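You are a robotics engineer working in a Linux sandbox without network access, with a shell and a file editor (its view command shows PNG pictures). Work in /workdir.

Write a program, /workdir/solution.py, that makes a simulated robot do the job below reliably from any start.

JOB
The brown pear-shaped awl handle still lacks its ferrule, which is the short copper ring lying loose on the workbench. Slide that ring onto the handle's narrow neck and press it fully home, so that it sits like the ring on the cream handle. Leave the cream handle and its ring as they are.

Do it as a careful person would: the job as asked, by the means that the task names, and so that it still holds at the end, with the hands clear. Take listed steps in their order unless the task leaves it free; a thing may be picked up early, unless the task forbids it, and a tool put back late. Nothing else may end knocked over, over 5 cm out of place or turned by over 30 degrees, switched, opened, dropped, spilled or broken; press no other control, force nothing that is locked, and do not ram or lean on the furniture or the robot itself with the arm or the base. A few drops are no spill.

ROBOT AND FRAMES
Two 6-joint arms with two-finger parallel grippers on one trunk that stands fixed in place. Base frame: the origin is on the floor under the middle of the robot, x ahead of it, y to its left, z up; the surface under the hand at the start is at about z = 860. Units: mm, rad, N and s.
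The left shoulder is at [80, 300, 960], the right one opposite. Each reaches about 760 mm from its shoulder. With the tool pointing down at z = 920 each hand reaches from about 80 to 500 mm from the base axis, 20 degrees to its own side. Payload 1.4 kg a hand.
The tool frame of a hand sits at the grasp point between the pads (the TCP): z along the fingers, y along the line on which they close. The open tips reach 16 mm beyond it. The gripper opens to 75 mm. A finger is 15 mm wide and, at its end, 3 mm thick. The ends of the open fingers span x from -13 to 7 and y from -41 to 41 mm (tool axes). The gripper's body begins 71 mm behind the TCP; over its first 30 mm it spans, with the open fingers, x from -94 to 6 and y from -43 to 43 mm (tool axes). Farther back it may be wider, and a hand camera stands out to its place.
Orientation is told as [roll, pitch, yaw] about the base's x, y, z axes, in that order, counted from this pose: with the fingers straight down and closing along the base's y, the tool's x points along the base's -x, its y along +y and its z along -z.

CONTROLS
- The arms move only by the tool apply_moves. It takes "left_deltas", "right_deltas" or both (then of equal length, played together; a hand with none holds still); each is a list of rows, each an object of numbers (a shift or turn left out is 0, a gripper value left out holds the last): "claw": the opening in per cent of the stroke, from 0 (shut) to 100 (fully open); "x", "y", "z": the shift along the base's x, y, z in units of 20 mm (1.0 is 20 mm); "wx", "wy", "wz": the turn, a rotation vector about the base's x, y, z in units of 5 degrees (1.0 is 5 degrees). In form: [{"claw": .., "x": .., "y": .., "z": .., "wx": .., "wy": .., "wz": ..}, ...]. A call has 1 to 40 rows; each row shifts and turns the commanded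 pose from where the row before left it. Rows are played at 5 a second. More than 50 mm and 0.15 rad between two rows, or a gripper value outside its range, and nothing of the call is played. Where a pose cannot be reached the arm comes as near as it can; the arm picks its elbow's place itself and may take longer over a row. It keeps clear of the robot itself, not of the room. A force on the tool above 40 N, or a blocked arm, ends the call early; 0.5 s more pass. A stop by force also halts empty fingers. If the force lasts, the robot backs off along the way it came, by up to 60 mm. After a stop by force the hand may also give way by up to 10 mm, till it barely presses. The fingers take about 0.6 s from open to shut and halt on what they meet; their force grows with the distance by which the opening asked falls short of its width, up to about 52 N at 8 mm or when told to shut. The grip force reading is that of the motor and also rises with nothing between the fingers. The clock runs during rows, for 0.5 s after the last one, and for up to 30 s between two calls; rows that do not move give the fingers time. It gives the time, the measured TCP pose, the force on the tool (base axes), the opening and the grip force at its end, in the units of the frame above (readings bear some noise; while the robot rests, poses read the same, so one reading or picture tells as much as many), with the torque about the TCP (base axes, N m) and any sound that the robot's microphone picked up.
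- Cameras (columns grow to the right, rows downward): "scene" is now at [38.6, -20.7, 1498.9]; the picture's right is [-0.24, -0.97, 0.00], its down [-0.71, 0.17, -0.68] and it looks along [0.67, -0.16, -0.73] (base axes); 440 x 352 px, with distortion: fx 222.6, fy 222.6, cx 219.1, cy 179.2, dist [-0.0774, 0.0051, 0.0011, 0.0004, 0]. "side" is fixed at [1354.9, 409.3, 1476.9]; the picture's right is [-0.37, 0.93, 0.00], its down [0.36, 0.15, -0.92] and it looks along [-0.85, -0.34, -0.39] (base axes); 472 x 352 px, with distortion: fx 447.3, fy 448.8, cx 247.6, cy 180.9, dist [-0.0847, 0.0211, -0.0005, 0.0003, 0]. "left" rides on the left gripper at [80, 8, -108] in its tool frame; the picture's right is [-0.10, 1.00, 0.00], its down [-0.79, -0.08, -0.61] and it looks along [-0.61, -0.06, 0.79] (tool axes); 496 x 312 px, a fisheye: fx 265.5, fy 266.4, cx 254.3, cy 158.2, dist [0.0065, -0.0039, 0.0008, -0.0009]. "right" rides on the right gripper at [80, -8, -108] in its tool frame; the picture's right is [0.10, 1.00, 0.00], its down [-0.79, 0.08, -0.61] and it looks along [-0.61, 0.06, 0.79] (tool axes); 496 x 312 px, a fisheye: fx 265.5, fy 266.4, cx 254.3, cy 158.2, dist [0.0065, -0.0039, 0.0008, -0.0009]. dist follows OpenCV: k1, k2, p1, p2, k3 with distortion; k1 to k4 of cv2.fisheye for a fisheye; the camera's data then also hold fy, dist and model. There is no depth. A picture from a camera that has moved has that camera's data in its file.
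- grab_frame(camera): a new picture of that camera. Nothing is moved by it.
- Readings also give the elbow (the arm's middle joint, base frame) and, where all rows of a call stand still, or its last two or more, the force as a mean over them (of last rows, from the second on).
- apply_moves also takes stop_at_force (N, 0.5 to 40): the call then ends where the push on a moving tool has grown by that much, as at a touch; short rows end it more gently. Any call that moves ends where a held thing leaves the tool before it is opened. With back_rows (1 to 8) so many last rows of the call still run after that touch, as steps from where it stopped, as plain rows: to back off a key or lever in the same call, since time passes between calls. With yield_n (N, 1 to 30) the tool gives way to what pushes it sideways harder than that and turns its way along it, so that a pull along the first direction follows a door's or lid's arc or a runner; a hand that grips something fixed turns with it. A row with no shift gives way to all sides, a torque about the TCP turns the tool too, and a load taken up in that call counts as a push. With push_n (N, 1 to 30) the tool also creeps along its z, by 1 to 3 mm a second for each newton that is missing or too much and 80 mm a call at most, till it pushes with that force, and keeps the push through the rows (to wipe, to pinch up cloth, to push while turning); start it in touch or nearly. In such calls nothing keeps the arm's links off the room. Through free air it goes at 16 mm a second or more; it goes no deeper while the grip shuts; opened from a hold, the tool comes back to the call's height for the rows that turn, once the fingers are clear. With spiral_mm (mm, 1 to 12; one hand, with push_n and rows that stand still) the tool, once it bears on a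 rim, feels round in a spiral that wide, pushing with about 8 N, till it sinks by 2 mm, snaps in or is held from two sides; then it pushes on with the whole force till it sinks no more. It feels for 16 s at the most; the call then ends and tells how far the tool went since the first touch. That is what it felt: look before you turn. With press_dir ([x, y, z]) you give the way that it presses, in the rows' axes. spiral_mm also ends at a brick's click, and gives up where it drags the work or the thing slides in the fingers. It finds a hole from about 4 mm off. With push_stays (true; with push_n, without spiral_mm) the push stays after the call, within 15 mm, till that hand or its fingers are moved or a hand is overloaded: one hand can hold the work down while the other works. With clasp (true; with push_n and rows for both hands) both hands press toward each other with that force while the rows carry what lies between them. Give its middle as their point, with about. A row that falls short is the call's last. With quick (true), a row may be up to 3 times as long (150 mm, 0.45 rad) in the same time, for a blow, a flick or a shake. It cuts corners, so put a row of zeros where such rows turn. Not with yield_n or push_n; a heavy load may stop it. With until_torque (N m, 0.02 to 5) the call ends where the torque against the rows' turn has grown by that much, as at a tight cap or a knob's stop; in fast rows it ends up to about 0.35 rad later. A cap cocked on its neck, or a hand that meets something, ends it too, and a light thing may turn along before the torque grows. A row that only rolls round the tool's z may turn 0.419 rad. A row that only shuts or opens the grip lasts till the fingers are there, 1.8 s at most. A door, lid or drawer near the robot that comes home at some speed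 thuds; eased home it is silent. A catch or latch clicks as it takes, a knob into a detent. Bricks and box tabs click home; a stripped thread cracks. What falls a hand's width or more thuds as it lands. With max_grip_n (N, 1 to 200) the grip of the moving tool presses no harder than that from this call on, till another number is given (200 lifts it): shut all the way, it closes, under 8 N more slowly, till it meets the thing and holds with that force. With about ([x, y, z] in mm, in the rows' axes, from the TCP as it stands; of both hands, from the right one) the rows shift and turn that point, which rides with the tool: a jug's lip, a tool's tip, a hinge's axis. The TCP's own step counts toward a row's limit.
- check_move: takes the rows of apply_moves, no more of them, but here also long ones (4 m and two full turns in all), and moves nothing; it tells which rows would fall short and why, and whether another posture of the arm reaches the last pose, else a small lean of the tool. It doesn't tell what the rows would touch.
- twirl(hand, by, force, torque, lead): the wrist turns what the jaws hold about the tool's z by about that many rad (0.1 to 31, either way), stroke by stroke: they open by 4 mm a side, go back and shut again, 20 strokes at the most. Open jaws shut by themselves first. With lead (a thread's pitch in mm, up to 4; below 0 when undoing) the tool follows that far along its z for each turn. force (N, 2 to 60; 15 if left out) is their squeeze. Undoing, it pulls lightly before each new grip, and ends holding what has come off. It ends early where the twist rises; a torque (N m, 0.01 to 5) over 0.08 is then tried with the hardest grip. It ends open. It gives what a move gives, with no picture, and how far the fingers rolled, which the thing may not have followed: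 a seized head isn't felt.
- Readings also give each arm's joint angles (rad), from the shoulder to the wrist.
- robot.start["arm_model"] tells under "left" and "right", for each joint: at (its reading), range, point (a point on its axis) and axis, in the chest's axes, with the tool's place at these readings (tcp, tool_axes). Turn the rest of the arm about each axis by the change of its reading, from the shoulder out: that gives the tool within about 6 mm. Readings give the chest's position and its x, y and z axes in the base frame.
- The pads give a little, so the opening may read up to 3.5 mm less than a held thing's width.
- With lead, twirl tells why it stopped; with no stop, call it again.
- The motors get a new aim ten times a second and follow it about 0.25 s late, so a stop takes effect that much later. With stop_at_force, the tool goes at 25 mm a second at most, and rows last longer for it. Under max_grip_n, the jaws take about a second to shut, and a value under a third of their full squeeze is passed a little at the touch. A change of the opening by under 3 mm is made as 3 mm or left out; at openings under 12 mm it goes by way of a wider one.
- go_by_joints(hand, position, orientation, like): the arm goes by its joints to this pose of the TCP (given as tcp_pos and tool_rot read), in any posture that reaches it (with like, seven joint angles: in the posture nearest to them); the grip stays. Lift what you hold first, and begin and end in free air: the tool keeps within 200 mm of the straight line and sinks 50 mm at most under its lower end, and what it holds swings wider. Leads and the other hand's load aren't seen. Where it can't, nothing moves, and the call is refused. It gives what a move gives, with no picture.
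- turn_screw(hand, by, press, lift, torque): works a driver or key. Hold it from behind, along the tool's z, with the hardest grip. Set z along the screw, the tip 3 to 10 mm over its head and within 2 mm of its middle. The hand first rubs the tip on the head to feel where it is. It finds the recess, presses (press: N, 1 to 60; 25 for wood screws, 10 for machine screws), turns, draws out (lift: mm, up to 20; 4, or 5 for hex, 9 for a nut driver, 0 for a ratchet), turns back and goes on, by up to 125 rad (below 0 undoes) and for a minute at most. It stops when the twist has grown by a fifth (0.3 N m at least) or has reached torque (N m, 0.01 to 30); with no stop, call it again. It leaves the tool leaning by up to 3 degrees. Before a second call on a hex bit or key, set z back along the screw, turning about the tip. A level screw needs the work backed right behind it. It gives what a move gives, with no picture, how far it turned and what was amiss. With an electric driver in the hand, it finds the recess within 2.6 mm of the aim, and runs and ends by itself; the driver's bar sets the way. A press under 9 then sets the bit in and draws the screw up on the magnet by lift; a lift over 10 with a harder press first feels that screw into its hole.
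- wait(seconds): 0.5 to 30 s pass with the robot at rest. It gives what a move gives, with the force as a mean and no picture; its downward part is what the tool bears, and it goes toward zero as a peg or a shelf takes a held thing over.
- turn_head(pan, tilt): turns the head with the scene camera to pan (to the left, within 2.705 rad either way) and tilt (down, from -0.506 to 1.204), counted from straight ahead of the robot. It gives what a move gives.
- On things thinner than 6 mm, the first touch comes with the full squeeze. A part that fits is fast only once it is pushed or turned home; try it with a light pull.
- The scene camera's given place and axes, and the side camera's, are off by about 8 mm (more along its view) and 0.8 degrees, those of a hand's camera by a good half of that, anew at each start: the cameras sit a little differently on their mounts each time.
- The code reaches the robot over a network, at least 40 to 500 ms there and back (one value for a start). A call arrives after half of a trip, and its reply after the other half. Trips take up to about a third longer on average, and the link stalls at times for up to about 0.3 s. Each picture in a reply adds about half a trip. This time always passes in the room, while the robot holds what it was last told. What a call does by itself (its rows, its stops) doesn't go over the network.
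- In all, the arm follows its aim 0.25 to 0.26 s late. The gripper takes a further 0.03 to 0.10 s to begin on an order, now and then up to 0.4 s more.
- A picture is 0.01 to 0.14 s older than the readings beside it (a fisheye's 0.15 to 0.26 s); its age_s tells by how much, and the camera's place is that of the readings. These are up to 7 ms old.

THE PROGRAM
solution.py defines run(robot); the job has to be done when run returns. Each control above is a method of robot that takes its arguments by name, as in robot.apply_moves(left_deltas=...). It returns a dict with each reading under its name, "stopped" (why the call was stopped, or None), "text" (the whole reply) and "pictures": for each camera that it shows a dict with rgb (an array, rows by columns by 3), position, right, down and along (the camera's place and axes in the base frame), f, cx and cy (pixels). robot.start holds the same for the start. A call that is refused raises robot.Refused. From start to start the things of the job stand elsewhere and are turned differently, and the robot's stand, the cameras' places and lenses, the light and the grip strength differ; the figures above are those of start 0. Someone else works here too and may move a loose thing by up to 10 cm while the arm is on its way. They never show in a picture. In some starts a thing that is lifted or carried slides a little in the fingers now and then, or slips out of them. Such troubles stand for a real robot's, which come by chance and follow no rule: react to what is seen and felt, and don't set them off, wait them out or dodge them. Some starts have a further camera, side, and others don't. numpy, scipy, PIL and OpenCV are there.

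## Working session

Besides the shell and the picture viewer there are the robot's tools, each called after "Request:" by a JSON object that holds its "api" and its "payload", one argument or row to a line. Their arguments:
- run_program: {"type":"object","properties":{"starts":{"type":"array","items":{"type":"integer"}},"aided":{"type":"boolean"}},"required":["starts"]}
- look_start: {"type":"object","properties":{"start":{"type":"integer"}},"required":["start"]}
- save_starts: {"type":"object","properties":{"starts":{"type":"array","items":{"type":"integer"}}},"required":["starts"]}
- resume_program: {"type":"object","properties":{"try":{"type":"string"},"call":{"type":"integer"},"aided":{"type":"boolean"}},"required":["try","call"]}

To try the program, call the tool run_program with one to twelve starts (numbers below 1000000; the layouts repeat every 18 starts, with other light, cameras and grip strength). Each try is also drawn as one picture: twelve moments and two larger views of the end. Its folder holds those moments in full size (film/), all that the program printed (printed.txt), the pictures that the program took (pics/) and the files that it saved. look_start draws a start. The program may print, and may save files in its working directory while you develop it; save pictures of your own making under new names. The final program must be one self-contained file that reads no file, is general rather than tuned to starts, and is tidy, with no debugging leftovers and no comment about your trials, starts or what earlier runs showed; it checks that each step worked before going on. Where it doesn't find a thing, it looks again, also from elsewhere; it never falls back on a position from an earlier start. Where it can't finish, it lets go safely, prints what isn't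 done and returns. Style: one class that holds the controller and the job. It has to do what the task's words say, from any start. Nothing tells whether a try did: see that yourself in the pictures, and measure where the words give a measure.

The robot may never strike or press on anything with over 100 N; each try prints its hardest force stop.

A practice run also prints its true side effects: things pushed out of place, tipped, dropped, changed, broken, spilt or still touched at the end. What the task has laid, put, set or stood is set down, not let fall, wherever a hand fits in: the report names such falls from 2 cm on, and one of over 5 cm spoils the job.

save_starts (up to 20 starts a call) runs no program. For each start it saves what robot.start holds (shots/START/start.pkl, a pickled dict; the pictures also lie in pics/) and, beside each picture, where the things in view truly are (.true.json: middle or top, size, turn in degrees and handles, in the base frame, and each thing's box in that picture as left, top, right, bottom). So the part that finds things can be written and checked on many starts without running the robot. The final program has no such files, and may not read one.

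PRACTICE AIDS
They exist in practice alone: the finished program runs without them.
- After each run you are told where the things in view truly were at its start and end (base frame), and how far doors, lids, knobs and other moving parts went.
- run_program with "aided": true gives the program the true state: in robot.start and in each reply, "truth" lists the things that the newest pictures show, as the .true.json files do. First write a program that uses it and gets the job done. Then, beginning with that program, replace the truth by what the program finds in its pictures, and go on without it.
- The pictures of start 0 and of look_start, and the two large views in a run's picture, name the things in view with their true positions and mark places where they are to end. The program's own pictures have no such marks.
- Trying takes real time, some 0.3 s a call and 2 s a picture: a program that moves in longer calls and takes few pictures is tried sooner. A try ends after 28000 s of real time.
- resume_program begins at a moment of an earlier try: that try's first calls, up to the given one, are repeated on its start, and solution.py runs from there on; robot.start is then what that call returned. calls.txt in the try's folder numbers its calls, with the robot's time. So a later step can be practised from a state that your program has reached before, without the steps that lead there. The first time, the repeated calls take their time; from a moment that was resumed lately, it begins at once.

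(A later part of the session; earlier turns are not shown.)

Request:
{"api": "run_program", "payload": {
  "starts": [300,301,302,303,304,305,306,307,308],
  "aided": true
}}

```text
start 300: the program ran to its end; ended at 300 s after 194 calls; force stops 0; side effects: none; picture: runs/038_start300/film.png
truly, at the start (base frame, mm): walnut awl handle middle [566.0, 60.0, 900.0], turned 26.0 degrees; copper ferrule middle [480.0, -200.0, 867.0], turned -90.0 degrees; speed dial middle [632.0, 394.0, 967.0], turned to 0.0 degrees (shut 0.0, open 270.0); sliding caliper middle [664.0, -380.0, 863.0], turned 90.0 degrees; lathe switch middle [637.0, 442.0, 965.0], turned to -16.0 degrees (shut -16.0, open 16.0); caliper slider middle [656.0, -441.0, 864.0], slid to -0.0 (shut 0.0, open 120.0); pencil middle [700.0, -230.0, 864.0], turned -5.0 degrees; half-inch copper pipe middle [715.0, -395.0, 868.0], turned -89.0 degrees; cherry blank middle [705.0, -155.0, 880.0], turned -3.0 degrees; maple blank middle [700.0, -80.0, 880.0], turned 2.0 degrees; steel awl shaft middle [769.0, -370.0, 862.0], turned 0.0 degrees; clump of shavings before the tailstock middle [658.0, 578.0, 869.0], turned -90.0 degrees; spindle gouge middle [811.0, 137.0, 877.0], turned -1.0 degrees; steel awl shaft middle [820.0, -370.0, 862.0], turned -175.0 degrees; roughing gouge middle [811.0, 205.0, 877.0], turned 2.0 degrees
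truly, at the end (base frame, mm): walnut awl handle middle [567.0, 54.0, 900.0], turned 52.0 degrees; speed dial middle [632.0, 394.0, 967.0], turned to 0.0 degrees (shut 0.0, open 270.0); lathe switch middle [637.0, 442.0, 965.0], turned to -16.0 degrees (shut -16.0, open 16.0); copper ferrule middle [567.0, 54.0, 933.0], turned -70.0 degrees; sliding caliper middle [664.0, -380.0, 863.0], turned 90.0 degrees; pencil middle [700.0, -230.0, 864.0], turned -5.0 degrees; caliper slider middle [656.0, -441.0, 864.0], slid to -0.0 (shut 0.0, open 120.0); cherry blank middle [705.0, -155.0, 880.0], turned -3.0 degrees; half-inch copper pipe middle [715.0, -395.0, 868.0], turned -89.0 degrees; tailstock screw handwheel middle [749.0, 510.0, 1129.0], turned to -0.0 degrees (shut 0.0, open 360.0); maple blank middle [700.0, -80.0, 880.0], turned 2.0 degrees; steel awl shaft middle [769.0, -370.0, 862.0], turned 0.0 degrees; spindle gouge middle [811.0, 137.0, 877.0], turned -1.0 degrees; clump of shavings before the tailstock middle [658.0, 578.0, 869.0], turned -90.0 degrees; roughing gouge middle [811.0, 205.0, 877.0], turned 2.0 degrees; steel awl shaft middle [820.0, -370.0, 862.0], turned -175.0 degrees
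truly, parts that move: speed dial turns from 0 (shut) to 270 (open) degrees: 0 at the start, 0 to 0 on the way, 0 at the end; lathe switch turns from -16 (shut) to 16 (open) degrees: -16 at the start, -16 to -16 on the way, -16 at the end; caliper slider slides from 0 (shut) to 120 (open) mm: -0 at the start, -0 to -0 on the way, -0 at the end; tailstock screw handwheel turns from 0 (shut) to 360 (open) degrees: -0 at the start, -0 to -0 on the way, -0 at the end; tailstock slides from 0 (shut) to 200 (open) mm: 0 at the start, 0 to 0 on the way, 0 at the end
The ring is pressed home.
G 8/4:-1 9/6:-8 r1.4 L1.9,-0.4 r1.9 L-2.3,0.3 r1.4 L-4.0,-0.1 r1.4 L-1.2,0.8 r0.5 G

start 301: the program ran to its end; ended at 322 s after 199 calls; force stops 0; side effects: none; picture: runs/038_start301/film.png
truly, at the start (base frame, mm): walnut awl handle middle [675.0, -44.0, 900.0], turned 58.0 degrees; caliper slider middle [505.0, -351.0, 864.0], slid to -0.0 (shut 0.0, open 120.0); sliding caliper middle [554.0, -314.0, 863.0], turned 45.0 degrees; half-inch copper pipe middle [580.0, -361.0, 868.0], turned -134.0 degrees; steel awl shaft middle [636.0, -381.0, 862.0], turned -45.0 degrees; copper ferrule middle [552.0, -57.0, 867.0], turned -135.0 degrees; pencil middle [686.0, -233.0, 864.0], turned -50.0 degrees; steel awl shaft middle [672.0, -417.0, 862.0], turned 140.0 degrees; paint brush middle [583.0, -548.0, 868.0], turned -45.0 degrees; cherry blank middle [742.0, -184.0, 880.0], turned -48.0 degrees; wooden mallet middle [781.0, -477.0, 890.0], turned -135.0 degrees; maple blank middle [792.0, -127.0, 880.0], turned -43.0 degrees
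truly, at the end (base frame, mm): walnut awl handle middle [675.0, -45.0, 900.0], turned 57.0 degrees; caliper slider middle [505.0, -351.0, 864.0], slid to -0.0 (shut 0.0, open 120.0); sliding caliper middle [554.0, -314.0, 863.0], turned 45.0 degrees; half-inch copper pipe middle [580.0, -361.0, 868.0], turned -134.0 degrees; steel awl shaft middle [636.0, -381.0, 862.0], turned -45.0 degrees; pencil middle [686.0, -233.0, 864.0], turned -50.0 degrees; steel awl shaft middle [672.0, -417.0, 862.0], turned 140.0 degrees; copper ferrule middle [675.0, -45.0, 933.0], turned -125.0 degrees; cherry blank middle [742.0, -184.0, 880.0], turned -48.0 degrees; paint brush middle [583.0, -548.0, 868.0], turned -45.0 degrees; wooden mallet middle [781.0, -477.0, 890.0], turned -135.0 degrees; copper ferrule middle [849.0, -297.0, 933.0], turned -135.0 degrees; maple blank middle [792.0, -127.0, 880.0], turned -43.0 degrees; maple awl handle middle [849.0, -297.0, 900.0], turned -135.0 degrees
truly, parts that move: caliper slider slides from 0 (shut) to 120 (open) mm: -0 at the start, -0 to -0 on the way, -0 at the end
The ring is pressed home.
the ring was not picked up G 8/4:2 9/6:-10 r1.7 L2.3,-0.3 r1.8 L-0.6,-0.2 r0.2 G

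start 302: the program ran to its end; ended at 203 s after 130 calls; force stops 0; side effects: none; picture: runs/038_start302/film.png
truly, at the start (base frame, mm): walnut awl handle middle [605.0, 35.0, 900.0], turned 153.0 degrees; caliper slider middle [505.0, -351.0, 864.0], slid to -0.0 (shut 0.0, open 120.0); sliding caliper middle [554.0, -314.0, 863.0], turned 45.0 degrees; half-inch copper pipe middle [580.0, -361.0, 868.0], turned -134.0 degrees; copper ferrule middle [552.0, -57.0, 867.0], turned -135.0 degrees; paint brush middle [583.0, -548.0, 868.0], turned -45.0 degrees; pencil middle [686.0, -233.0, 864.0], turned -50.0 degrees; steel awl shaft middle [672.0, -417.0, 862.0], turned 140.0 degrees; cherry blank middle [742.0, -184.0, 880.0], turned -48.0 degrees
truly, at the end (base frame, mm): walnut awl handle middle [607.0, 30.0, 900.0], turned 160.0 degrees; caliper slider middle [505.0, -351.0, 864.0], slid to -0.0 (shut 0.0, open 120.0); sliding caliper middle [554.0, -314.0, 863.0], turned 45.0 degrees; half-inch copper pipe middle [580.0, -361.0, 868.0], turned -134.0 degrees; steel awl shaft middle [636.0, -381.0, 862.0], turned -45.0 degrees; pencil middle [686.0, -233.0, 864.0], turned -50.0 degrees; copper ferrule middle [607.0, 30.0, 933.0], turned -117.0 degrees; steel awl shaft middle [672.0, -417.0, 862.0], turned 140.0 degrees; cherry blank middle [742.0, -184.0, 880.0], turned -48.0 degrees; paint brush middle [583.0, -548.0, 868.0], turned -45.0 degrees; wooden mallet middle [781.0, -477.0, 890.0], turned -135.0 degrees; copper ferrule middle [849.0, -297.0, 933.0], turned -135.0 degrees; maple blank middle [792.0, -127.0, 880.0], turned -43.0 degrees; maple awl handle middle [849.0, -297.0, 900.0], turned -135.0 degrees
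truly, parts that move: caliper slider slides from 0 (shut) to 120 (open) mm: -0 at the start, -0 to -0 on the way, -0 at the end
The ring is pressed home.
G 8/4:-8 r1.7 L-0.4,-0.6 r0.6 G

start 303: the program ran to its end; ended at 210 s after 138 calls; force stops 0; side effects: none; picture: runs/038_start303/film.png
truly, at the start (base frame, mm): walnut awl handle middle [617.0, -24.0, 900.0], turned -131.0 degrees; caliper slider middle [505.0, -351.0, 864.0], slid to -0.0 (shut 0.0, open 120.0); sliding caliper middle [554.0, -314.0, 863.0], turned 45.0 degrees; half-inch copper pipe middle [580.0, -361.0, 868.0], turned -134.0 degrees; copper ferrule middle [552.0, -57.0, 867.0], turned -135.0 degrees; pencil middle [686.0, -233.0, 864.0], turned -50.0 degrees; steel awl shaft middle [672.0, -417.0, 862.0], turned 140.0 degrees; paint brush middle [583.0, -548.0, 868.0], turned -45.0 degrees; cherry blank middle [742.0, -184.0, 880.0], turned -48.0 degrees; wooden mallet middle [781.0, -477.0, 890.0], turned -135.0 degrees; maple blank middle [792.0, -127.0, 880.0], turned -43.0 degrees; maple awl handle middle [849.0, -297.0, 900.0], turned -135.0 degrees
truly, at the end (base frame, mm): walnut awl handle middle [615.0, -24.0, 900.0], turned -123.0 degrees; caliper slider middle [505.0, -351.0, 864.0], slid to -0.0 (shut 0.0, open 120.0); sliding caliper middle [554.0, -314.0, 863.0], turned 45.0 degrees; half-inch copper pipe middle [580.0, -361.0, 868.0], turned -134.0 degrees; steel awl shaft middle [636.0, -381.0, 862.0], turned -45.0 degrees; pencil middle [686.0, -233.0, 864.0], turned -50.0 degrees; copper ferrule middle [615.0, -24.0, 933.0], turned -124.0 degrees; steel awl shaft middle [672.0, -417.0, 862.0], turned 140.0 degrees; cherry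 blank middle [742.0, -184.0, 880.0], turned -48.0 degrees; paint brush middle [583.0, -548.0, 868.0], turned -45.0 degrees; wooden mallet middle [781.0, -477.0, 890.0], turned -135.0 degrees; maple blank middle [792.0, -127.0, 880.0], turned -43.0 degrees; copper ferrule middle [849.0, -297.0, 933.0], turned -135.0 degrees; maple awl handle middle [849.0, -297.0, 900.0], turned -135.0 degrees
truly, parts that move: caliper slider slides from 0 (shut) to 120 (open) mm: -0 at the start, -0 to -0 on the way, -0 at the end
The ring is pressed home.
G 8/4:0 9/6:-8 r1.5 L0.1,-0.1 r0.7 G

start 304: the program ran to its end; ended at 226 s after 142 calls; force stops 0; side effects: none; picture: runs/038_start304/film.png
truly, at the start (base frame, mm): walnut awl handle middle [679.0, 173.0, 900.0], turned 53.0 degrees; caliper slider middle [541.0, -316.0, 864.0], slid to -0.0 (shut 0.0, open 120.0); sliding caliper middle [590.0, -279.0, 863.0], turned 45.0 degrees; half-inch copper pipe middle [615.0, -325.0, 868.0], turned -134.0 degrees; steel awl shaft middle [671.0, -346.0, 862.0], turned -45.0 degrees; paint brush middle [619.0, -513.0, 868.0], turned -45.0 degrees; steel awl shaft middle [707.0, -382.0, 862.0], turned 140.0 degrees; copper ferrule middle [587.0, -21.0, 867.0], turned -135.0 degrees; pencil middle [721.0, -198.0, 864.0], turned -50.0 degrees; cherry blank middle [778.0, -148.0, 880.0], turned -48.0 degrees; wooden mallet middle [817.0, -442.0, 890.0], turned -135.0 degrees
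truly, at the end (base frame, mm): walnut awl handle middle [684.0, 168.0, 900.0], turned 54.0 degrees; caliper slider middle [541.0, -316.0, 864.0], slid to -0.0 (shut 0.0, open 120.0); sliding caliper middle [590.0, -279.0, 863.0], turned 45.0 degrees; half-inch copper pipe middle [615.0, -325.0, 868.0], turned -134.0 degrees; copper ferrule middle [684.0, 168.0, 933.0], turned -109.0 degrees; steel awl shaft middle [671.0, -346.0, 862.0], turned -45.0 degrees; steel awl shaft middle [707.0, -382.0, 862.0], turned 140.0 degrees; pencil middle [721.0, -198.0, 864.0], turned -50.0 degrees; paint brush middle [619.0, -513.0, 868.0], turned -45.0 degrees; cherry blank middle [778.0, -148.0, 880.0], turned -48.0 degrees; wooden mallet middle [817.0, -442.0, 890.0], turned -135.0 degrees; copper ferrule middle [884.0, -262.0, 933.0], turned -135.0 degrees
truly, parts that move: caliper slider slides from 0 (shut) to 120 (open) mm: -0 at the start, -0 to -0 on the way, -0 at the end; speed dial turns from 0 (shut) to 270 (open) degrees: 0 at the start, 0 to 0 on the way, 0 at the end
The ring is pressed home.
G 8/4:2 9/6:-9 r1.8 L0.3,-0.5 r0.3 G

start 305: the program ran to its end; ended at 214 s after 133 calls; force stops 0; side effects: none; picture: runs/038_start305/film.png
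truly, at the start (base frame, mm): walnut awl handle middle [678.0, 141.0, 900.0], turned 32.0 degrees; caliper slider middle [505.0, -280.0, 864.0], slid to -0.0 (shut 0.0, open 120.0); sliding caliper middle [554.0, -243.0, 863.0], turned 45.0 degrees; half-inch copper pipe middle [580.0, -290.0, 868.0], turned -134.0 degrees; steel awl shaft middle [636.0, -311.0, 862.0], turned -45.0 degrees; paint brush middle [583.0, -477.0, 868.0], turned -45.0 degrees; steel awl shaft middle [672.0, -346.0, 862.0], turned 140.0 degrees; pencil middle [686.0, -163.0, 864.0], turned -50.0 degrees; copper ferrule middle [552.0, 14.0, 867.0], turned -135.0 degrees; wooden mallet middle [781.0, -407.0, 890.0], turned -135.0 degrees; cherry blank middle [742.0, -113.0, 880.0], turned -48.0 degrees
truly, at the end (base frame, mm): walnut awl handle middle [675.0, 139.0, 900.0], turned 31.0 degrees; caliper slider middle [505.0, -280.0, 864.0], slid to -0.0 (shut 0.0, open 120.0); sliding caliper middle [554.0, -243.0, 863.0], turned 45.0 degrees; half-inch copper pipe middle [580.0, -290.0, 868.0], turned -134.0 degrees; steel awl shaft middle [636.0, -311.0, 862.0], turned -45.0 degrees; copper ferrule middle [675.0, 139.0, 933.0], turned -112.0 degrees; steel awl shaft middle [672.0, -346.0, 862.0], turned 140.0 degrees; paint brush middle [583.0, -477.0, 868.0], turned -45.0 degrees; pencil middle [686.0, -163.0, 864.0], turned -50.0 degrees; wooden mallet middle [781.0, -407.0, 890.0], turned -135.0 degrees; cherry blank middle [742.0, -113.0, 880.0], turned -48.0 degrees; copper ferrule middle [849.0, -226.0, 933.0], turned -135.0 degrees; maple awl handle middle [849.0, -226.0, 900.0], turned -135.0 degrees; maple blank middle [792.0, -57.0, 880.0], turned -43.0 degrees
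truly, parts that move: caliper slider slides from 0 (shut) to 120 (open) mm: -0 at the start, -0 to -0 on the way, -0 at the end
The ring is pressed home.
G 8/4:-9 r1.4 L0.2,-0.4 r0.6 G

start 306: the program ran to its end; ended at 239 s after 173 calls; force stops 0; side effects: none; picture: runs/038_start306/film.png
truly, at the start (base frame, mm): walnut awl handle middle [479.0, 62.0, 900.0], turned 128.0 degrees; copper ferrule middle [530.0, -150.0, 867.0], turned -90.0 degrees; sliding caliper middle [714.0, -330.0, 863.0], turned 90.0 degrees; caliper slider middle [706.0, -391.0, 864.0], slid to -0.0 (shut 0.0, open 120.0); speed dial middle [682.0, 444.0, 967.0], turned to 0.0 degrees (shut 0.0, open 270.0); lathe switch middle [687.0, 492.0, 965.0], turned to -16.0 degrees (shut -16.0, open 16.0); pencil middle [750.0, -180.0, 864.0], turned -5.0 degrees; half-inch copper pipe middle [765.0, -345.0, 868.0], turned -89.0 degrees; cherry blank middle [755.0, -105.0, 880.0], turned -3.0 degrees; steel awl shaft middle [819.0, -320.0, 862.0], turned 0.0 degrees; maple blank middle [750.0, -30.0, 880.0], turned 2.0 degrees; spindle gouge middle [861.0, 187.0, 877.0], turned -1.0 degrees
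truly, at the end (base frame, mm): walnut awl handle middle [482.0, 58.0, 900.0], turned 129.0 degrees; copper ferrule middle [482.0, 58.0, 933.0], turned -73.0 degrees; speed dial middle [682.0, 444.0, 967.0], turned to 0.0 degrees (shut 0.0, open 270.0); lathe switch middle [687.0, 492.0, 965.0], turned to -16.0 degrees (shut -16.0, open 16.0); sliding caliper middle [714.0, -330.0, 863.0], turned 90.0 degrees; caliper slider middle [706.0, -391.0, 864.0], slid to -0.0 (shut 0.0, open 120.0); pencil middle [750.0, -180.0, 864.0], turned -5.0 degrees; half-inch copper pipe middle [765.0, -345.0, 868.0], turned -89.0 degrees; cherry blank middle [755.0, -105.0, 880.0], turned -3.0 degrees; steel awl shaft middle [819.0, -320.0, 862.0], turned 0.0 degrees; spindle gouge middle [861.0, 187.0, 877.0], turned -1.0 degrees; maple blank middle [750.0, -30.0, 880.0], turned 2.0 degrees; tailstock screw handwheel middle [799.0, 560.0, 1129.0], turned to -0.0 degrees (shut 0.0, open 360.0)
truly, parts that move: caliper slider slides from 0 (shut) to 120 (open) mm: -0 at the start, -0 to -0 on the way, -0 at the end; speed dial turns from 0 (shut) to 270 (open) degrees: 0 at the start, 0 to 0 on the way, 0 at the end; lathe switch turns from -16 (shut) to 16 (open) degrees: -16 at the start, -16 to -16 on the way, -16 at the end; tailstock screw handwheel turns from 0 (shut) to 360 (open) degrees: -0 at the start, -0 to -0 on the way, -0 at the end
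The ring is pressed home.
G 8/4:-1 9/6:-11 r1.6 L-1.8,-0.2 r1.6 L4.0,0.3 r1.8 L-1.7,0.1 r1.3 G

start 307: the program ran to its end; ended at 196 s after 128 calls; force stops 0; side effects: none; picture: runs/038_start307/film.png
truly, at the start (base frame, mm): walnut awl handle middle [639.0, 102.0, 900.0], turned -87.0 degrees; caliper slider middle [505.0, -351.0, 864.0], slid to -0.0 (shut 0.0, open 120.0); sliding caliper middle [554.0, -314.0, 863.0], turned 45.0 degrees; half-inch copper pipe middle [580.0, -361.0, 868.0], turned -134.0 degrees; steel awl shaft middle [636.0, -381.0, 862.0], turned -45.0 degrees; copper ferrule middle [552.0, -57.0, 867.0], turned -135.0 degrees; pencil middle [686.0, -233.0, 864.0], turned -50.0 degrees; steel awl shaft middle [672.0, -417.0, 862.0], turned 140.0 degrees; paint brush middle [583.0, -548.0, 868.0], turned -45.0 degrees; cherry blank middle [742.0, -184.0, 880.0], turned -48.0 degrees; wooden mallet middle [781.0, -477.0, 890.0], turned -135.0 degrees; maple blank middle [792.0, -127.0, 880.0], turned -43.0 degrees; maple awl handle middle [849.0, -297.0, 900.0], turned -135.0 degrees
truly, at the end (base frame, mm): walnut awl handle middle [639.0, 96.0, 900.0], turned -88.0 degrees; caliper slider middle [505.0, -351.0, 864.0], slid to -0.0 (shut 0.0, open 120.0); sliding caliper middle [554.0, -314.0, 863.0], turned 45.0 degrees; half-inch copper pipe middle [580.0, -361.0, 868.0], turned -134.0 degrees; steel awl shaft middle [636.0, -381.0, 862.0], turned -45.0 degrees; copper ferrule middle [639.0, 96.0, 933.0], turned -117.0 degrees; pencil middle [686.0, -233.0, 864.0], turned -50.0 degrees; steel awl shaft middle [672.0, -417.0, 862.0], turned 140.0 degrees; cherry blank middle [742.0, -184.0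, 880.0], turned -48.0 degrees; paint brush middle [583.0, -548.0, 868.0], turned -45.0 degrees; wooden mallet middle [781.0, -477.0, 890.0], turned -135.0 degrees; maple blank middle [792.0, -127.0, 880.0], turned -43.0 degrees; copper ferrule middle [849.0, -297.0, 933.0], turned -135.0 degrees; maple awl handle middle [849.0, -297.0, 900.0], turned -135.0 degrees
truly, parts that move: caliper slider slides from 0 (shut) to 120 (open) mm: -0 at the start, -0 to -0 on the way, -0 at the end
The ring is pressed home.
G 8/4:-8 r1.8 L1.2,0.6 r0.1 G

start 308: the program ran to its end; ended at 216 s after 133 calls; force stops 0; side effects: none; picture: runs/038_start308/film.png
truly, at the start (base frame, mm): walnut awl handle middle [551.0, 2.0, 900.0], turned 29.0 degrees; caliper slider middle [541.0, -387.0, 864.0], slid to -0.0 (shut 0.0, open 120.0); sliding caliper middle [590.0, -349.0, 863.0], turned 45.0 degrees; half-inch copper pipe middle [615.0, -396.0, 868.0], turned -134.0 degrees; copper ferrule middle [587.0, -92.0, 867.0], turned -135.0 degrees; pencil middle [721.0, -269.0, 864.0], turned -50.0 degrees; steel awl shaft middle [707.0, -452.0, 862.0], turned 140.0 degrees; paint brush middle [619.0, -583.0, 868.0], turned -45.0 degrees; cherry blank middle [778.0, -219.0, 880.0], turned -48.0 degrees
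truly, at the end (base frame, mm): walnut awl handle middle [553.0, -1.0, 900.0], turned 30.0 degrees; sliding caliper middle [590.0, -349.0, 863.0], turned 45.0 degrees; caliper slider middle [541.0, -387.0, 864.0], slid to -0.0 (shut 0.0, open 120.0); half-inch copper pipe middle [615.0, -396.0, 868.0], turned -134.0 degrees; copper ferrule middle [553.0, -1.0, 933.0], turned -124.0 degrees; steel awl shaft middle [671.0, -417.0, 862.0], turned -45.0 degrees; pencil middle [721.0, -269.0, 864.0], turned -50.0 degrees; steel awl shaft middle [707.0, -452.0, 862.0], turned 140.0 degrees; cherry blank middle [778.0, -219.0, 880.0], turned -48.0 degrees; paint brush middle [619.0, -583.0, 868.0], turned -45.0 degrees; maple blank middle [827.0, -163.0, 880.0], turned -43.0 degrees
truly, parts that move: caliper slider slides from 0 (shut) to 120 (open) mm: -0 at the start, -0 to -0 on the way, -0 at the end
The ring is pressed home.
G 8/4:-9 r1.1 L2.8,-0.1 r1.6 L-0.5,0.2 r0.5 G
```

```bash
cd /workdir && for s in 300 306; do echo == $s; sed -n '/== press_home/,/== end press_home/p' runs/038_start$s/log.txt | grep -v " handle " | cut -c1-200; done
```

```text
== 300
94 == press_home
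95    mv right [13.6  0.1 14. ] err [1.1 0.6 1. ] [-0.  -0.4  0.1] r 438 z 998 w 31.8
97    mv right [ 13.6   0.1 -21.3] err [1.  0.8 2.8] [-0.  -0.2  0. ] r 452 z 977 w 11.8
98 rim (array([ 495.9, -193.1,  941.5]), np.float64(1.395125531238557))
98 recess 1.4 true [  0.   0. -13.] [ 495. -194.  900.] 0 0
99    mv right [ -4.8  -1.  -13.1] err [ 0.5 -0.1 -0.7] [-0.   0.3 -0.1] r 449 z 967 w 11.8
100 rim (array([ 495.9, -194.2,  942.2]), np.float64(1.3587336736586153))
100 over [0.8 1.  7.6] true [  0.   0. -13.] [ 495. -194.  900.] 0 0
101    mv right [-1.  -0.9 -3.7] err [-0.9  0.8 -0.5] [ 0.1 -0.1  0.1] r 448 z 963 w 11.8
102 rim (array([ 498.1, -194.3,  940.6]), np.float64(1.5174685130892787))
102 over [-3.1  1.4  5. ] true [  0.   0. -13.] [ 495. -194.  900.] 0 0
103    mv right [ 3.1 -1.3 -1.1] err [-1.5 -0.4 -0.2] [-0.   0.1 -0.1] r 450 z 961 w 11.8
104 rim (array([ 497.6, -194.6,  940.7]), np.float64(1.5199113827262003))
104 over [-0.9 -0.3  3.6] true [  0.   0. -13.] [ 495. -194.  900.] 0 0
105    mv right [ 0.8  0.1 -5.1] err [2.8 0.3 2.2]  r 450 z 956 w 11.8
106 press 3 [-1.4  0.7 -0.9]
107 landed [ 1.9 -0.4] 0 1
108 press 0 [-1.2  0.7  0.1]
109    mv right [ 1.3 -1.  11.9] err [ 0.1 -0.5 -1.1] [-0.  -0.2 -0. ] r 453 z 970 w 11.8
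110    mv right [-4.1  0.3  8.4] err [1.2 0.3 0.4] [ 0.1 -0.3 -0.1] r 449 z 977 w 11.8
111 rim (array([ 495.4, -194. ,  942.9]), np.float64(1.9462737345012509))
111 recess 1.95 true [  1.   -0.2 -13. ] [ 495. -194.  900.] 0 0
112    mv right [-3.3  1.  -9.2] err [0.9 0.6 0.3] [-0.1 -0.2  0.1] r 447 z 968 w 11.8
113 rim (array([ 495. , -192.2,  943.5]), np.float64(1.7656390658006464))
113 over [ 0.9 -1.3  8.8] true [  1.   -0.2 -13. ] [ 495. -194.  900.] 0 0
114    mv right [-0.9  1.4 -4.8] err [ 0.2  0.7 -2.3] [ 0.1  0.1 -0. ] r 446 z 964 w 11.8
115 rim (array([ 496.7, -192.4,  942.1]), np.float64(2.210292560972929))
115 over [-1.4  1.2  3. ] true [  1.   -0.2 -13. ] [ 495. -194.  900.] 0 0
116    mv right [ 1.4 -1.2  1. ] err [ 0.8 -0.9  0.8] [-0.1  0.1 -0.2] r 448 z 963 w 11.8
117 rim (array([ 497. , -194.1,  941.6]), np.float64(1.897256614414857))
117 over [0.8 0.9 5.3] true [  1.   -0.2 -13. ] [ 495. -194.  900.] 0 0
118    mv right [-0.8 -0.9 -1.3] err [0.6 0.1 0.9] [ 0.2 -0.1  0. ] r 448 z 962 w 11.8
119 rim (array([ 499.1, -193.9,  939.3]), np.float64(0.9692454713798218))
119 over [-1.6  0.6  7.2] true [  1.   -0.2 -13. ] [ 495. -194.  900.] 0 0
120    mv right [ 1.5 -0.5 -3.2] err [0.9 0.5 1.6] [-0.2 -0.3  0. ] r 450 z 960 w 11.8
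121 rim (array([ 497.4, -193.6,  941.7]), np.float64(2.019049818800217))
121 over [ 2.6 -0.3  3.3] true [  1.   -0.2 -13. ] [ 495. -194.  900.] 0 0
122    mv right [-2.5  0.2  0.8] err [-0.1 -0.1 -0.4] [ 0.2  0.1 -0. ] r 448 z 962 w 11.8
123 rim (array([ 498.6, -193.4,  941. ]), np.float64(1.8912603203453706))
123 over [-1.3  0.1  4.3] true [  1.   -0.2 -13. ] [ 495. -194.  900.] 0 0
124    mv right [ 1.2  0.1 -5.8] err [1.6 0.3 2.1]  r 450 z 956 w 11.8
125 press 3 [-2.   0.6 -1. ]
126 landed [-2.3  0.3] 0 0
127 press 0 [-1.2  0.3 -0. ]
128    mv right [ 1.3 -0.6 12. ] err [ 0.5 -0.2 -0.7] [ 0.   0.1 -0. ] r 451 z 970 w 11.8
129    mv right [-0.5 -0.3  8.1] err [1.1 0.2 0.4] [-0.1 -0.2 -0. ] r 451 z 978 w 11.8
130 rim (array([ 492.8, -194.7,  945.2]), np.float64(1.3719345624985106))
130 recess 1.37 true [ -1.    0.2 -13. ] [ 496. -194.  900.] 0 0
131    mv right [-7.2  0.2 -7.2] err [ 0.5  0.6 -0.5] [ 0.2  0.1 -0. ] r 445 z 971 w 11.8
132 rim (array([ 494.6, -193.8,  943.7]), np.float64(1.4226954091122352))
132 over [-1.5  0.2 10. ] true [ -1.    0.2 -13. ] [ 496. -194.  900.] 0 0
133    mv right [ 1.4 -0.  -6. ] err [1.  0.3 0.9] [-0.1 -0.1 -0.1] r 447 z 964 w 11.8
134 rim (array([ 494.4, -193. ,  942.4]), np.float64(1.070875978649183))
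134 over [ 1.  -0.5  6.3] true [ -1.    0.2 -13. ] [ 496. -194.  900.] 0 0
135    mv right [-1.1  0.2 -7.8] err [-0.3 -0.3  1.2]  r 447 z 957 w 11.8
136 press 3 [-0.5 -0.3 -1.6]
137 landed [-4.  -0.1] 0 0
138 press 0 [-0.3  0.3 -0.8]
139    mv right [ 0.5 -0.6 12.8] err [-0.4 -0.3  0.1] [ 0.   0.1 -0.1] r 447 z 971 w 11.8
140    mv right [3.7 0.8 8.2] err [ 0.1  0.5 -0.6] [-0.1  0.1 -0.1] r 450 z 979 w 11.8
141 rim (array([ 495.2, -192.2,  942.4]), np.float64(1.441431996497067))
141 recess 1.44 true [ -1.    0.2 -13. ] [ 496. -194.  900.] 0 0
142    mv right [  0.7   0.4 -10.4] err [ 0.6 -0.3  0.9] [ 0.1 -0.2 -0. ] r 451 z 968 w 11.8
143 rim (array([ 496.3, -192.3,  942.1]), np.float64(1.5654075855744976))
143 over [-0.4  0.1 10.1] true [ -1.    0.2 -13. ] [ 496. -194.  900.] 0 0
144    mv right [ 0.4  0.  -6.1] err [-0.5 -0.1 -1.1] [-0.2  0.1  0. ] r 452 z 963 w 11.8
145 rim (array([ 497.8, -191.9,  940.8]), np.float64(1.7924143342976535))
145 over [-2.  -0.2  4.3] true [ -1.    0.2 -13. ] [ 496. -194.  900.] 0 0
146    mv right [ 2.   0.2 -0.3] err [-0.6  0.3  1.3] [0.3 0.1 0.1] r 454 z 961 w 11.8
147 rim (array([ 494.2, -193.4,  943.7]), np.float64(1.5486593905532446))
147 over [3.3 0.9 2.4] true [ -1.    0.2 -13. ] [ 496. -194.  900.] 0 0
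148    mv right [-3.3 -0.9  1.7] err [ 0.4 -0.  -0.2] [ 0.1 -0.2 -0.2] r 450 z 964 w 11.8
149 rim (array([ 494.8, -193.9,  943.1]), np.float64(1.0844969360565533))
149 over [0.1 0.6 4.5] true [ -1.    0.2 -13. ] [ 496. -194.  900.] 0 0
150    mv right [-0.1  0.1 -6. ] err [-0.   0.9  0.7]  r 450 z 958 w 11.8
151 press 3 [-0.9  0.4 -1.4]
152 landed [-1.2  0.8] 0 0
153 press 8 [-1.3  0.4 -2.6]
154 press 13 [-2.1  0.3 -4. ]
155 STOP None ['heard: snap'] {'heard': 'snap'}
155 press 26 [ -5.5   0.5 -13.2]
156 press 13 [-1.9 -0.1 -4.9]
157 press 5 [-0.9 -0.6 -3.1]
158 press 0 [-0.5 -0.5 -1.9]
159    mv right [ 0.7  0.2 13.9] err [-0.5 -0.3 -0.1] [-0.2  0.2 -0.1] r 450 z 971 w 11.8
160    mv right [ 0.8 -1.4  8.9] err [-0.5  0.7  0.9] [-0.2 -0.1 -0.1] r 450 z 980 w 11.8
161 rim (array([ 494.2, -194.8,  942.6]), np.float64(0.5352132943917219))
161 recess 0.54 true [  0.   0. -14.] [ 495. -193.  900.] 0 0
161 == end press_home None t 244.5
== 306
88 == press_home
89    mv right [ 9.1  1.5 13. ] err [-1.7  0.7 -0.9] [-0.2  0.3 -0. ] r 493 z 997 w 31.7
91    mv right [ 16.2  -1.9 -19.4] err [-1.  -0.5 -0.2] [-0.1 -0.2 -0.2] r 507 z 977 w 11.8
92 rim (array([ 541.6, -141.9,  942.8]), np.float64(1.5623352178629746))
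92 recess 1.56 true [  0.   0. -13.] [ 540. -142.  900.] 0 0
93    mv right [-1.8 -2.7 -8.5] err [-0.  -1.4 -0.1] [-0.2  0.  -0.1] r 505 z 968 w 11.8
94 rim (array([ 542.7, -141.6,  941.9]), np.float64(1.3469289344060906))
94 over [-1.1 -1.4  9.8] true [  0.   0. -13.] [ 540. -142.  900.] 0 0
95    mv right [ 1.1  1.1 -5.9] err [0.1 0.5 0.2] [-0.2 -0.1  0. ] r 506 z 962 w 11.8
96 rim (array([ 542.3, -140.2,  941.4]), np.float64(1.372643993577974))
96 over [ 0.1 -1.   4.6] true [  0.   0. -13.] [ 540. -142.  900.] 0 0
97    mv right [-0.   0.9 -0.7] err [-1.  -0.2  0.9] [-0.2  0.2 -0.1] r 506 z 962 w 11.8
98 rim (array([ 539.2, -141.3,  939.8]), np.float64(2.5145327915840214))
98 over [ 2.2 -0.2  6.4] true [  0.   0. -13.] [ 540. -142.  900.] 0 0
99    mv right [-1.6  0.1 -2.4] err [ 0.1 -1.   2.7] [-0.1 -0.3  0. ] r 503 z 960 w 11.8
100 rim (array([ 540.3, -141.1,  943. ]), np.float64(1.5290818082190958))
100 over [-0.9 -0.8  3.5] true [  0.   0. -13.] [ 540. -142.  900.] 0 0
101    mv right [0.4 0.8 0.4] err [-0.7  1.1 -0. ] [-0.2  0.1  0. ] r 504 z 963 w 11.8
102 rim (array([ 539.9, -139.7,  944.3]), np.float64(1.992664622461211))
102 over [-0.7 -0.4  2.6] true [  0.   0. -13.] [ 540. -142.  900.] 0 0
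103    mv right [ 0.7 -0.2 -4.1] err [ 1.1 -0.4  0.2]  r 504 z 959 w 11.8
104 press 3 [-1.7 -0.1 -1.5]
105 landed [-1.8 -0.2] 0 1
106 press 0 [ 0.1 -0.9 -0.7]
107    mv right [ 0.   1.5 12.7] err [-0.5  0.8  0.5] [-0.   0.2  0.1] r 505 z 971 w 11.8
108    mv right [0.8 0.4 8.7] err [ 0.2 -0.7  0.7] [-0.   0.1 -0.1] r 505 z 981 w 11.8
109 rim (array([ 539.7, -140.4,  944. ]), np.float64(1.5798432152072814))
109 recess 1.58 true [ -0.3  -0.9 -13. ] [ 540. -142.  900.] 0 0
110    mv right [ -0.6  -0.4 -12. ] err [ 1.3 -1.1 -0.4] [-0.   0.  -0.1] r 505 z 969 w 11.8
111 rim (array([ 539.2, -142.2,  944.9]), np.float64(1.4792795121573288))
111 over [2.4 0.5 7.7] true [ -0.3  -0.9 -13. ] [ 540. -142.  900.] 0 0
112    mv right [-2.4 -0.6 -3.7] err [ 0.2  0.6 -0.4] [-0.   0.1  0.1] r 503 z 965 w 11.8
113 rim (array([ 542.8, -140.9,  942.4]), np.float64(1.718974816796541))
113 over [-3.7  0.4  6. ] true [ -0.3  -0.9 -13. ] [ 540. -142.  900.] 0 0
114    mv right [ 3.6 -0.6 -2. ] err [1.3 0.3 1.3] [-0.1 -0.4  0. ] r 507 z 963 w 11.8
115 rim (array([ 542. , -141.4,  942.1]), np.float64(1.2965257671147299))
115 over [2.3 0.5 5.8] true [ -0.3  -0.9 -13. ] [ 540. -142.  900.] 0 0
116    mv right [-2.2 -0.5 -1.7] err [ 0.3 -0.  -0.2] [-0.  -0.2 -0.1] r 506 z 963 w 11.8
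117 rim (array([ 544.3, -141.2,  941.8]), np.float64(1.8944697041220413))
117 over [-1.8  0.4  4.1] true [ -0.3  -0.9 -13. ] [ 540. -142.  900.] 0 0
118    mv right [ 1.9 -0.5 -0.1] err [-1.2  0.5  0.8] [-0.1 -0.2 -0. ] r 509 z 962 w 11.8
119 rim (array([ 543.3, -141.4,  941.1]), np.float64(1.3595037732898616))
119 over [-0.2  0.2  5.5] true [ -0.3  -0.9 -13. ] [ 540. -142.  900.] 0 0
120    mv right [ 0.1 -0.3 -7. ] err [1.7 0.9 3.6]  r 508 z 956 w 11.8
121 press 3 [-0.4 -0.  -1.3]
122 landed [4.  0.3] 0 1
123 press 0 [ 1.4  0.8 -0.5]
124    mv right [-1.3 -0.3 12.5] err [ 0.3  0.1 -0.6] [-0.   0.2 -0. ] r 509 z 972 w 11.8
125    mv right [-4.7 -0.8  6.5] err [ 1.  -0.3  0.8] [-0.  -0.3 -0.1] r 505 z 978 w 11.8
126 rim (array([ 540. , -142.1,  944.6]), np.float64(1.777535003812116))
126 recess 1.78 true [ -0.3  -0.9 -13. ] [ 540. -142.  900.] 0 0
127    mv right [-4.5  0.1 -8.3] err [ 2.4  0.2 -0.4] [-0.  -0.2 -0. ] r 502 z 970 w 11.8
128 rim (array([ 540.5, -141.6,  943.8]), np.float64(1.4720900488039799))
128 over [ 1.8 -0.1  9.3] true [ -0.3  -0.9 -13. ] [ 540. -142.  900.] 0 0
129    mv right [-1.8 -0.1 -5.3] err [ 0.1  0.  -1.7] [-0.1  0.  -0.1] r 502 z 964 w 11.8
130 rim (array([ 542.5, -140.8,  943.3]), np.float64(2.5722891835576562))
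130 over [-2.1 -0.1  2.9] true [ -0.3  -0.9 -13. ] [ 540. -142.  900.] 0 0
131    mv right [2.1 0.1 1.1] err [-0.1  0.5  1.7] [ 0.  -0.2 -0.1] r 504 z 964 w 11.8
132 rim (array([ 543.1, -140.2,  941. ]), np.float64(1.5788834923222541))
132 over [-0.7 -0.1  7.9] true [ -0.3  -0.9 -13. ] [ 540. -142.  900.] 0 0
133    mv right [ 0.7 -0.1 -3.9] err [-1.1  0.3 -2.1] [-0.1  0.  -0.1] r 505 z 961 w 11.8
134 rim (array([ 542.1, -140.3,  942.5]), np.float64(2.0516082528678248))
134 over [-0.2  0.1  0.5] true [ -0.3  -0.9 -13. ] [ 540. -142.  900.] 0 0
135    mv right [ 0.2 -0.1 -2. ] err [1.6 0.1 2.1]  r 504 z 957 w 11.8
136 press 3 [-0.9  0.1 -1.3]
137 landed [-1.7  0.1] 0 1
138 press 8 [-1.2 -0.3 -2.8]
139 press 13 [-3.1 -0.3 -4.6]
140 STOP None ['heard: snap'] {'heard': 'snap'}
140 press 26 [ -7.   -0.1 -15. ]
141 press 13 [-3.7 -0.9 -5.4]
142 press 5 [-1.6  1.  -2.9]
143 press 0 [-0.1  0.7 -1.5]
144    mv right [ 0.2 -0.1 13.5] err [-1.7 -0.1 -2. ] [-0.1  0.3 -0.1] r 506 z 971 w 11.8
145    mv right [0.1 0.3 9.4] err [-0.  -0.3  1. ] [ 0.1 -0.2 -0.1] r 504 z 979 w 11.8
146 rim (array([ 537.1, -142.2,  946.3]), np.float64(1.2574945079916935))
146 recess 1.26 true [  0.   0. -14.] [ 541. -143.  900.] 0 0
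146 == end press_home None t 197.8
```

```bash
cd /workdir && cat vd.py; grep -n "" runs/038_start301/log.txt | sed -n '1,60p' | cut -c1-220
```

```text
"""vd.py out.png half zoom run:n[:what] ... : crops round the fitted/true thing"""
import sys,pickle,cv2
from t_hfit import prep
from part_vision import *
from PIL import Image
out,half,zoom=sys.argv[1],int(sys.argv[2]),float(sys.argv[3]);tiles=[];cache={}
for a in sys.argv[4:]:
    run,n=a.split(':')[:2]
    if run not in cache: cache[run]=pickle.load(open(f'runs/{run}/data.pkl','rb'))
    d=[d for d in cache[run] if d['n']==int(n)][0];p=prep(d)
    img=p['rgb'].copy()
    if half==0: t=cv2.resize(img,None,fx=zoom,fy=zoom,interpolation=cv2.INTER_CUBIC)
    else:
        f=d.get('fits',[None])[0]
        c=project(p,f[1]+f[2]*(7 if f[0]=='ring' else 40)) if f else project(p,d['T'][a.split(':')[2]])
        c=np.round(c).astype(int);big=cv2.copyMakeBorder(img,200,200,200,200,0)
        t=cv2.resize(big[200+c[1]-half:200+c[1]+half,200+c[0]-half:200+c[0]+half],None,fx=zoom,fy=zoom,interpolation=cv2.INTER_CUBIC)
        if f and f[0]=='ring' and not a.endswith('!'):
            ang=np.arange(24)[:,None]*np.pi/12;u,v=axes_seen(p,f[1],f[2])[2:]
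            for z in (0,RING_H):
                for q in project(p,f[1]+z*f[2]+RING_R*(np.cos(ang)*u+np.sin(ang)*v)): cv2.circle(t,tuple(np.round((q-c+half+.5)*zoom-.5).astype(int)),1,(0,255,0),-1)
    cv2.putText(t,a[-14:],(3,12),0,.4,(255,255,0));tiles.append(t)
w=max(1,1500//tiles[0].shape[1])
while len(tiles)%w and len(tiles)>w: tiles.append(0*tiles[0])
Image.fromarray(np.vstack([np.hstack(tiles[i:i+w]) for i in range(0,len(tiles),w)])).save(out)
1:1    mv right [-41.9  -0.  104.8] err [-0.9 -0.2  1.3]  r 296 z 990 w 74.9
2:2    mv right [104.3  19.9  88.7] err [ 5.4 -0.7 -2.2] [ 0.  -0.4  0.1] r 400 z 1080 w 74.9
3:7    mv left [-41.4  -0.  103.5] err [-0.3 -0.9  0.8]  r 296 z 990 w 74.9
4:8    mv left [103.7 -14.7  89.2] err [ 1.   0.7 -2.5] [ 0.1 -0.2  0. ] r 400 z 1080 w 74.9
5:12 == locate_handle
6:12 == lay_ring_down
7:12 == end lay_ring_down None t 16.9
8:12 == search
9:13    mv left [ -25.8 -137.2    1.8] err [-2.1 -1.4 -0.2] [-0.2  0.5 -0.3] r 400 z 1080 w 74.9
10:14 handle? [675.5 -48.6 867.2] 0.04 0.18 0.16 0.48 off [ 0.5 -4.6  7.2]
11:15    mv left [-23.5 139.1   0.2] err [-0.   1.8  0.7] [0.2 0.2 0.3] r 400 z 1080 w 74.9
12:16 handle? [774.4 515.8 858.3] 0.09 0.06 0.01 -0.68 off [ 99.4 559.8  -1.7]
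13:16 handle? [725.5 497.9 858. ] 0.06 0.04 0.0 -1.21 off [ 50.5 541.9  -2. ]
14:16 handle? [631.3 431.9 855.3] 0.05 0.03 0.06 -0.72 off [-43.7 475.9  -4.7]
15:16 handle? [815.7 539.9 859.4] 0.05 0.09 0.02 -0.71 off [140.7 583.9  -0.6]
16:16 handle? [679.2 474.  853.1] 0.05 0.04 -0.01 -1.43 off [  4.2 518.   -6.9]
17:16 handle? [ 790.  -122.7  864.5] 0.05 0.12 -0.04 -1.15 off [115.  -78.7   4.5]
18:17    mv left [ -83.2 -243.4   -0.7] err [-2.5 -2.  -0.5] [-0.1  0.2 -0.4] r 400 z 1080 w 74.9
19:19    mv left [-82.7 244.6   0.5] err [-1.1  2.7 -0.4] [0.3 0.4 0.5] r 400 z 1080 w 74.9
20:20    mv right [-29.6 137.5   2.3] err [-1.4  1.9 -2.1] [-0.1  0.6  0.2] r 400 z 1080 w 74.9
21:21 handle? [684.1 -31.8 860.1] 0.09 0.26 0.27 1.43 off [ 9.1 12.2  0.1]
22:21 handle? [707.  -21.  847.7] 0.05 0.19 0.27 0.6 off [ 32.   23.  -12.3]
23:21 handle? [ 849.9 -282.7  872.3] 0.04 0.32 -0.06 0.01 off [ 174.9 -238.7   12.3]
24:21 handle? [ 727.7 -145.9  855.4] 0.01 0.0 0.61 -0.99 off [  52.7 -101.9   -4.6]
25:21 handle? [ 447.7 -156.5  858.9] 0.01 0.03 0.2 -0.8 off [-227.3 -112.5   -1.1]
26:22    mv right [ -24.4 -139.3    2.1] err [-4.3 -2.3 -0.1] [-0.2  0.2 -0.5] r 400 z 1080 w 74.9
27:22 == end search (array([684.1, -31.8, 860.1]), 'right') t 35.5
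28:22 == end locate_handle None t 35.5
29:22 == fetch_ring
30:22 == search
31:23    mv right [-22.3 140.6   0.1] err [0.7 1.2 1.4] [0.1 0.2 0.4] r 400 z 1080 w 74.9
32:24 ring? [563.9 -44.9 854.5] 0.89 0.97 2.48 off [11.9 12.1 -5.5]
33:24 ring? [ 641.  -417.8  841.2] 0.11 0.82 -0.23 off [  89.  -360.8  -18.8]
34:24 ring? [ 575.3 -216.4  903.2] 0.06 0.92 -0.54 off [  23.3 -159.4   43.2]
35:24 ring? [ 537.4 -275.6  874.1] 0.05 0.77 -0.57 off [ -14.6 -218.6   14.1]
36:24 == end search (array([563.9, -44.9, 854.5]), 'right') t 37.7
37:25    mv right [ -25.7 -138.    -1.4] err [-0.6 -2.1 -1.9] [-0.1  0.4 -0.2] r 400 z 1080 w 74.9
38:25 == search
39:26    mv left [ -26.4 -140.     0.2] err [-1.  -1.9 -0.8] [-0.5  0.1 -0.2] r 400 z 1080 w 74.9
40:27 ring? [565.7 -76.8 849.6] 0.44 0.93 1.05 off [ 13.7 -19.8 -10.4]
41:27 ring? [ 478.7 -115.6  886.4] 0.08 0.76 -0.48 off [-73.3 -58.6  26.4]
42:27 ring? [508.5 -67.6 899.2] 0.08 0.78 -0.73 off [-43.5 -10.6  39.2]
43:27 ring? [410.   22.8 880.9] 0.08 0.82 -0.32 off [-142.    79.8   20.9]
44:27 == end search (array([565.7, -76.8, 849.6]), 'left') t 42.9
45:27 == take_ring
46:28    mv left [ 122.  -125.  -111.4] err [ 5.3 -2.1  1.2] [-0.1 -0.7  0.1] r 536 z 967 w 37.9
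47:29 ring [560.4 -70.1 863.5] [ 0.3 -0.4] 0.97 0.86 true [552. -57. 867.] 0
48:29 miss [ 72.3   2.4 -84.7]
49:30    mv left [ 45.5   2.8 -54.8] err [-0.8  1.2 -1.2] [0.1 0.3 0. ] r 587 z 914 w 37.9
50:31 ring [569.9 -73.4 858.3] [-2.2  0.2] 0.97 0.78 true [552. -57. 867.] 0
51:31 miss [ 35.6   1.1 -35.2]
52:32    mv left [ 24.1   1.4 -21.3] err [2.1 0.6 4.4] [ 0.2 -0.7  0.2] r 610 z 891 w 37.9
53:33 ring [580.  -82.1 855.9] [-3.4  1.2] 0.96 0.54 true [552. -57. 867.] 0
54:33 gated 12.67 [570.3 -74.2 860.2]
55:33 miss [ 10.2  -1.2 -16.2]
56:34    mv left [ 10.5  -0.9 -16. ] err [ 0.  -0.5  4. ] [-0.  -0.2 -0.2] r 623 z 880 w 37.9
57:35 ring [573.9 -79.1 859.4] [-3.7  1.8] 0.95 0.24 true [552. -57. 867.] 0
58:35 gated 5.2 [569.7 -75.6 860.8]
59:35 miss [ 0.3 -1.  -3.4]
60:36    mv left [ 0.4 -0.9 -3.4] err [-0.1 -1.   3.1] [ 0.1 -0.3  0. ] r 623 z 880 w 37.9
```

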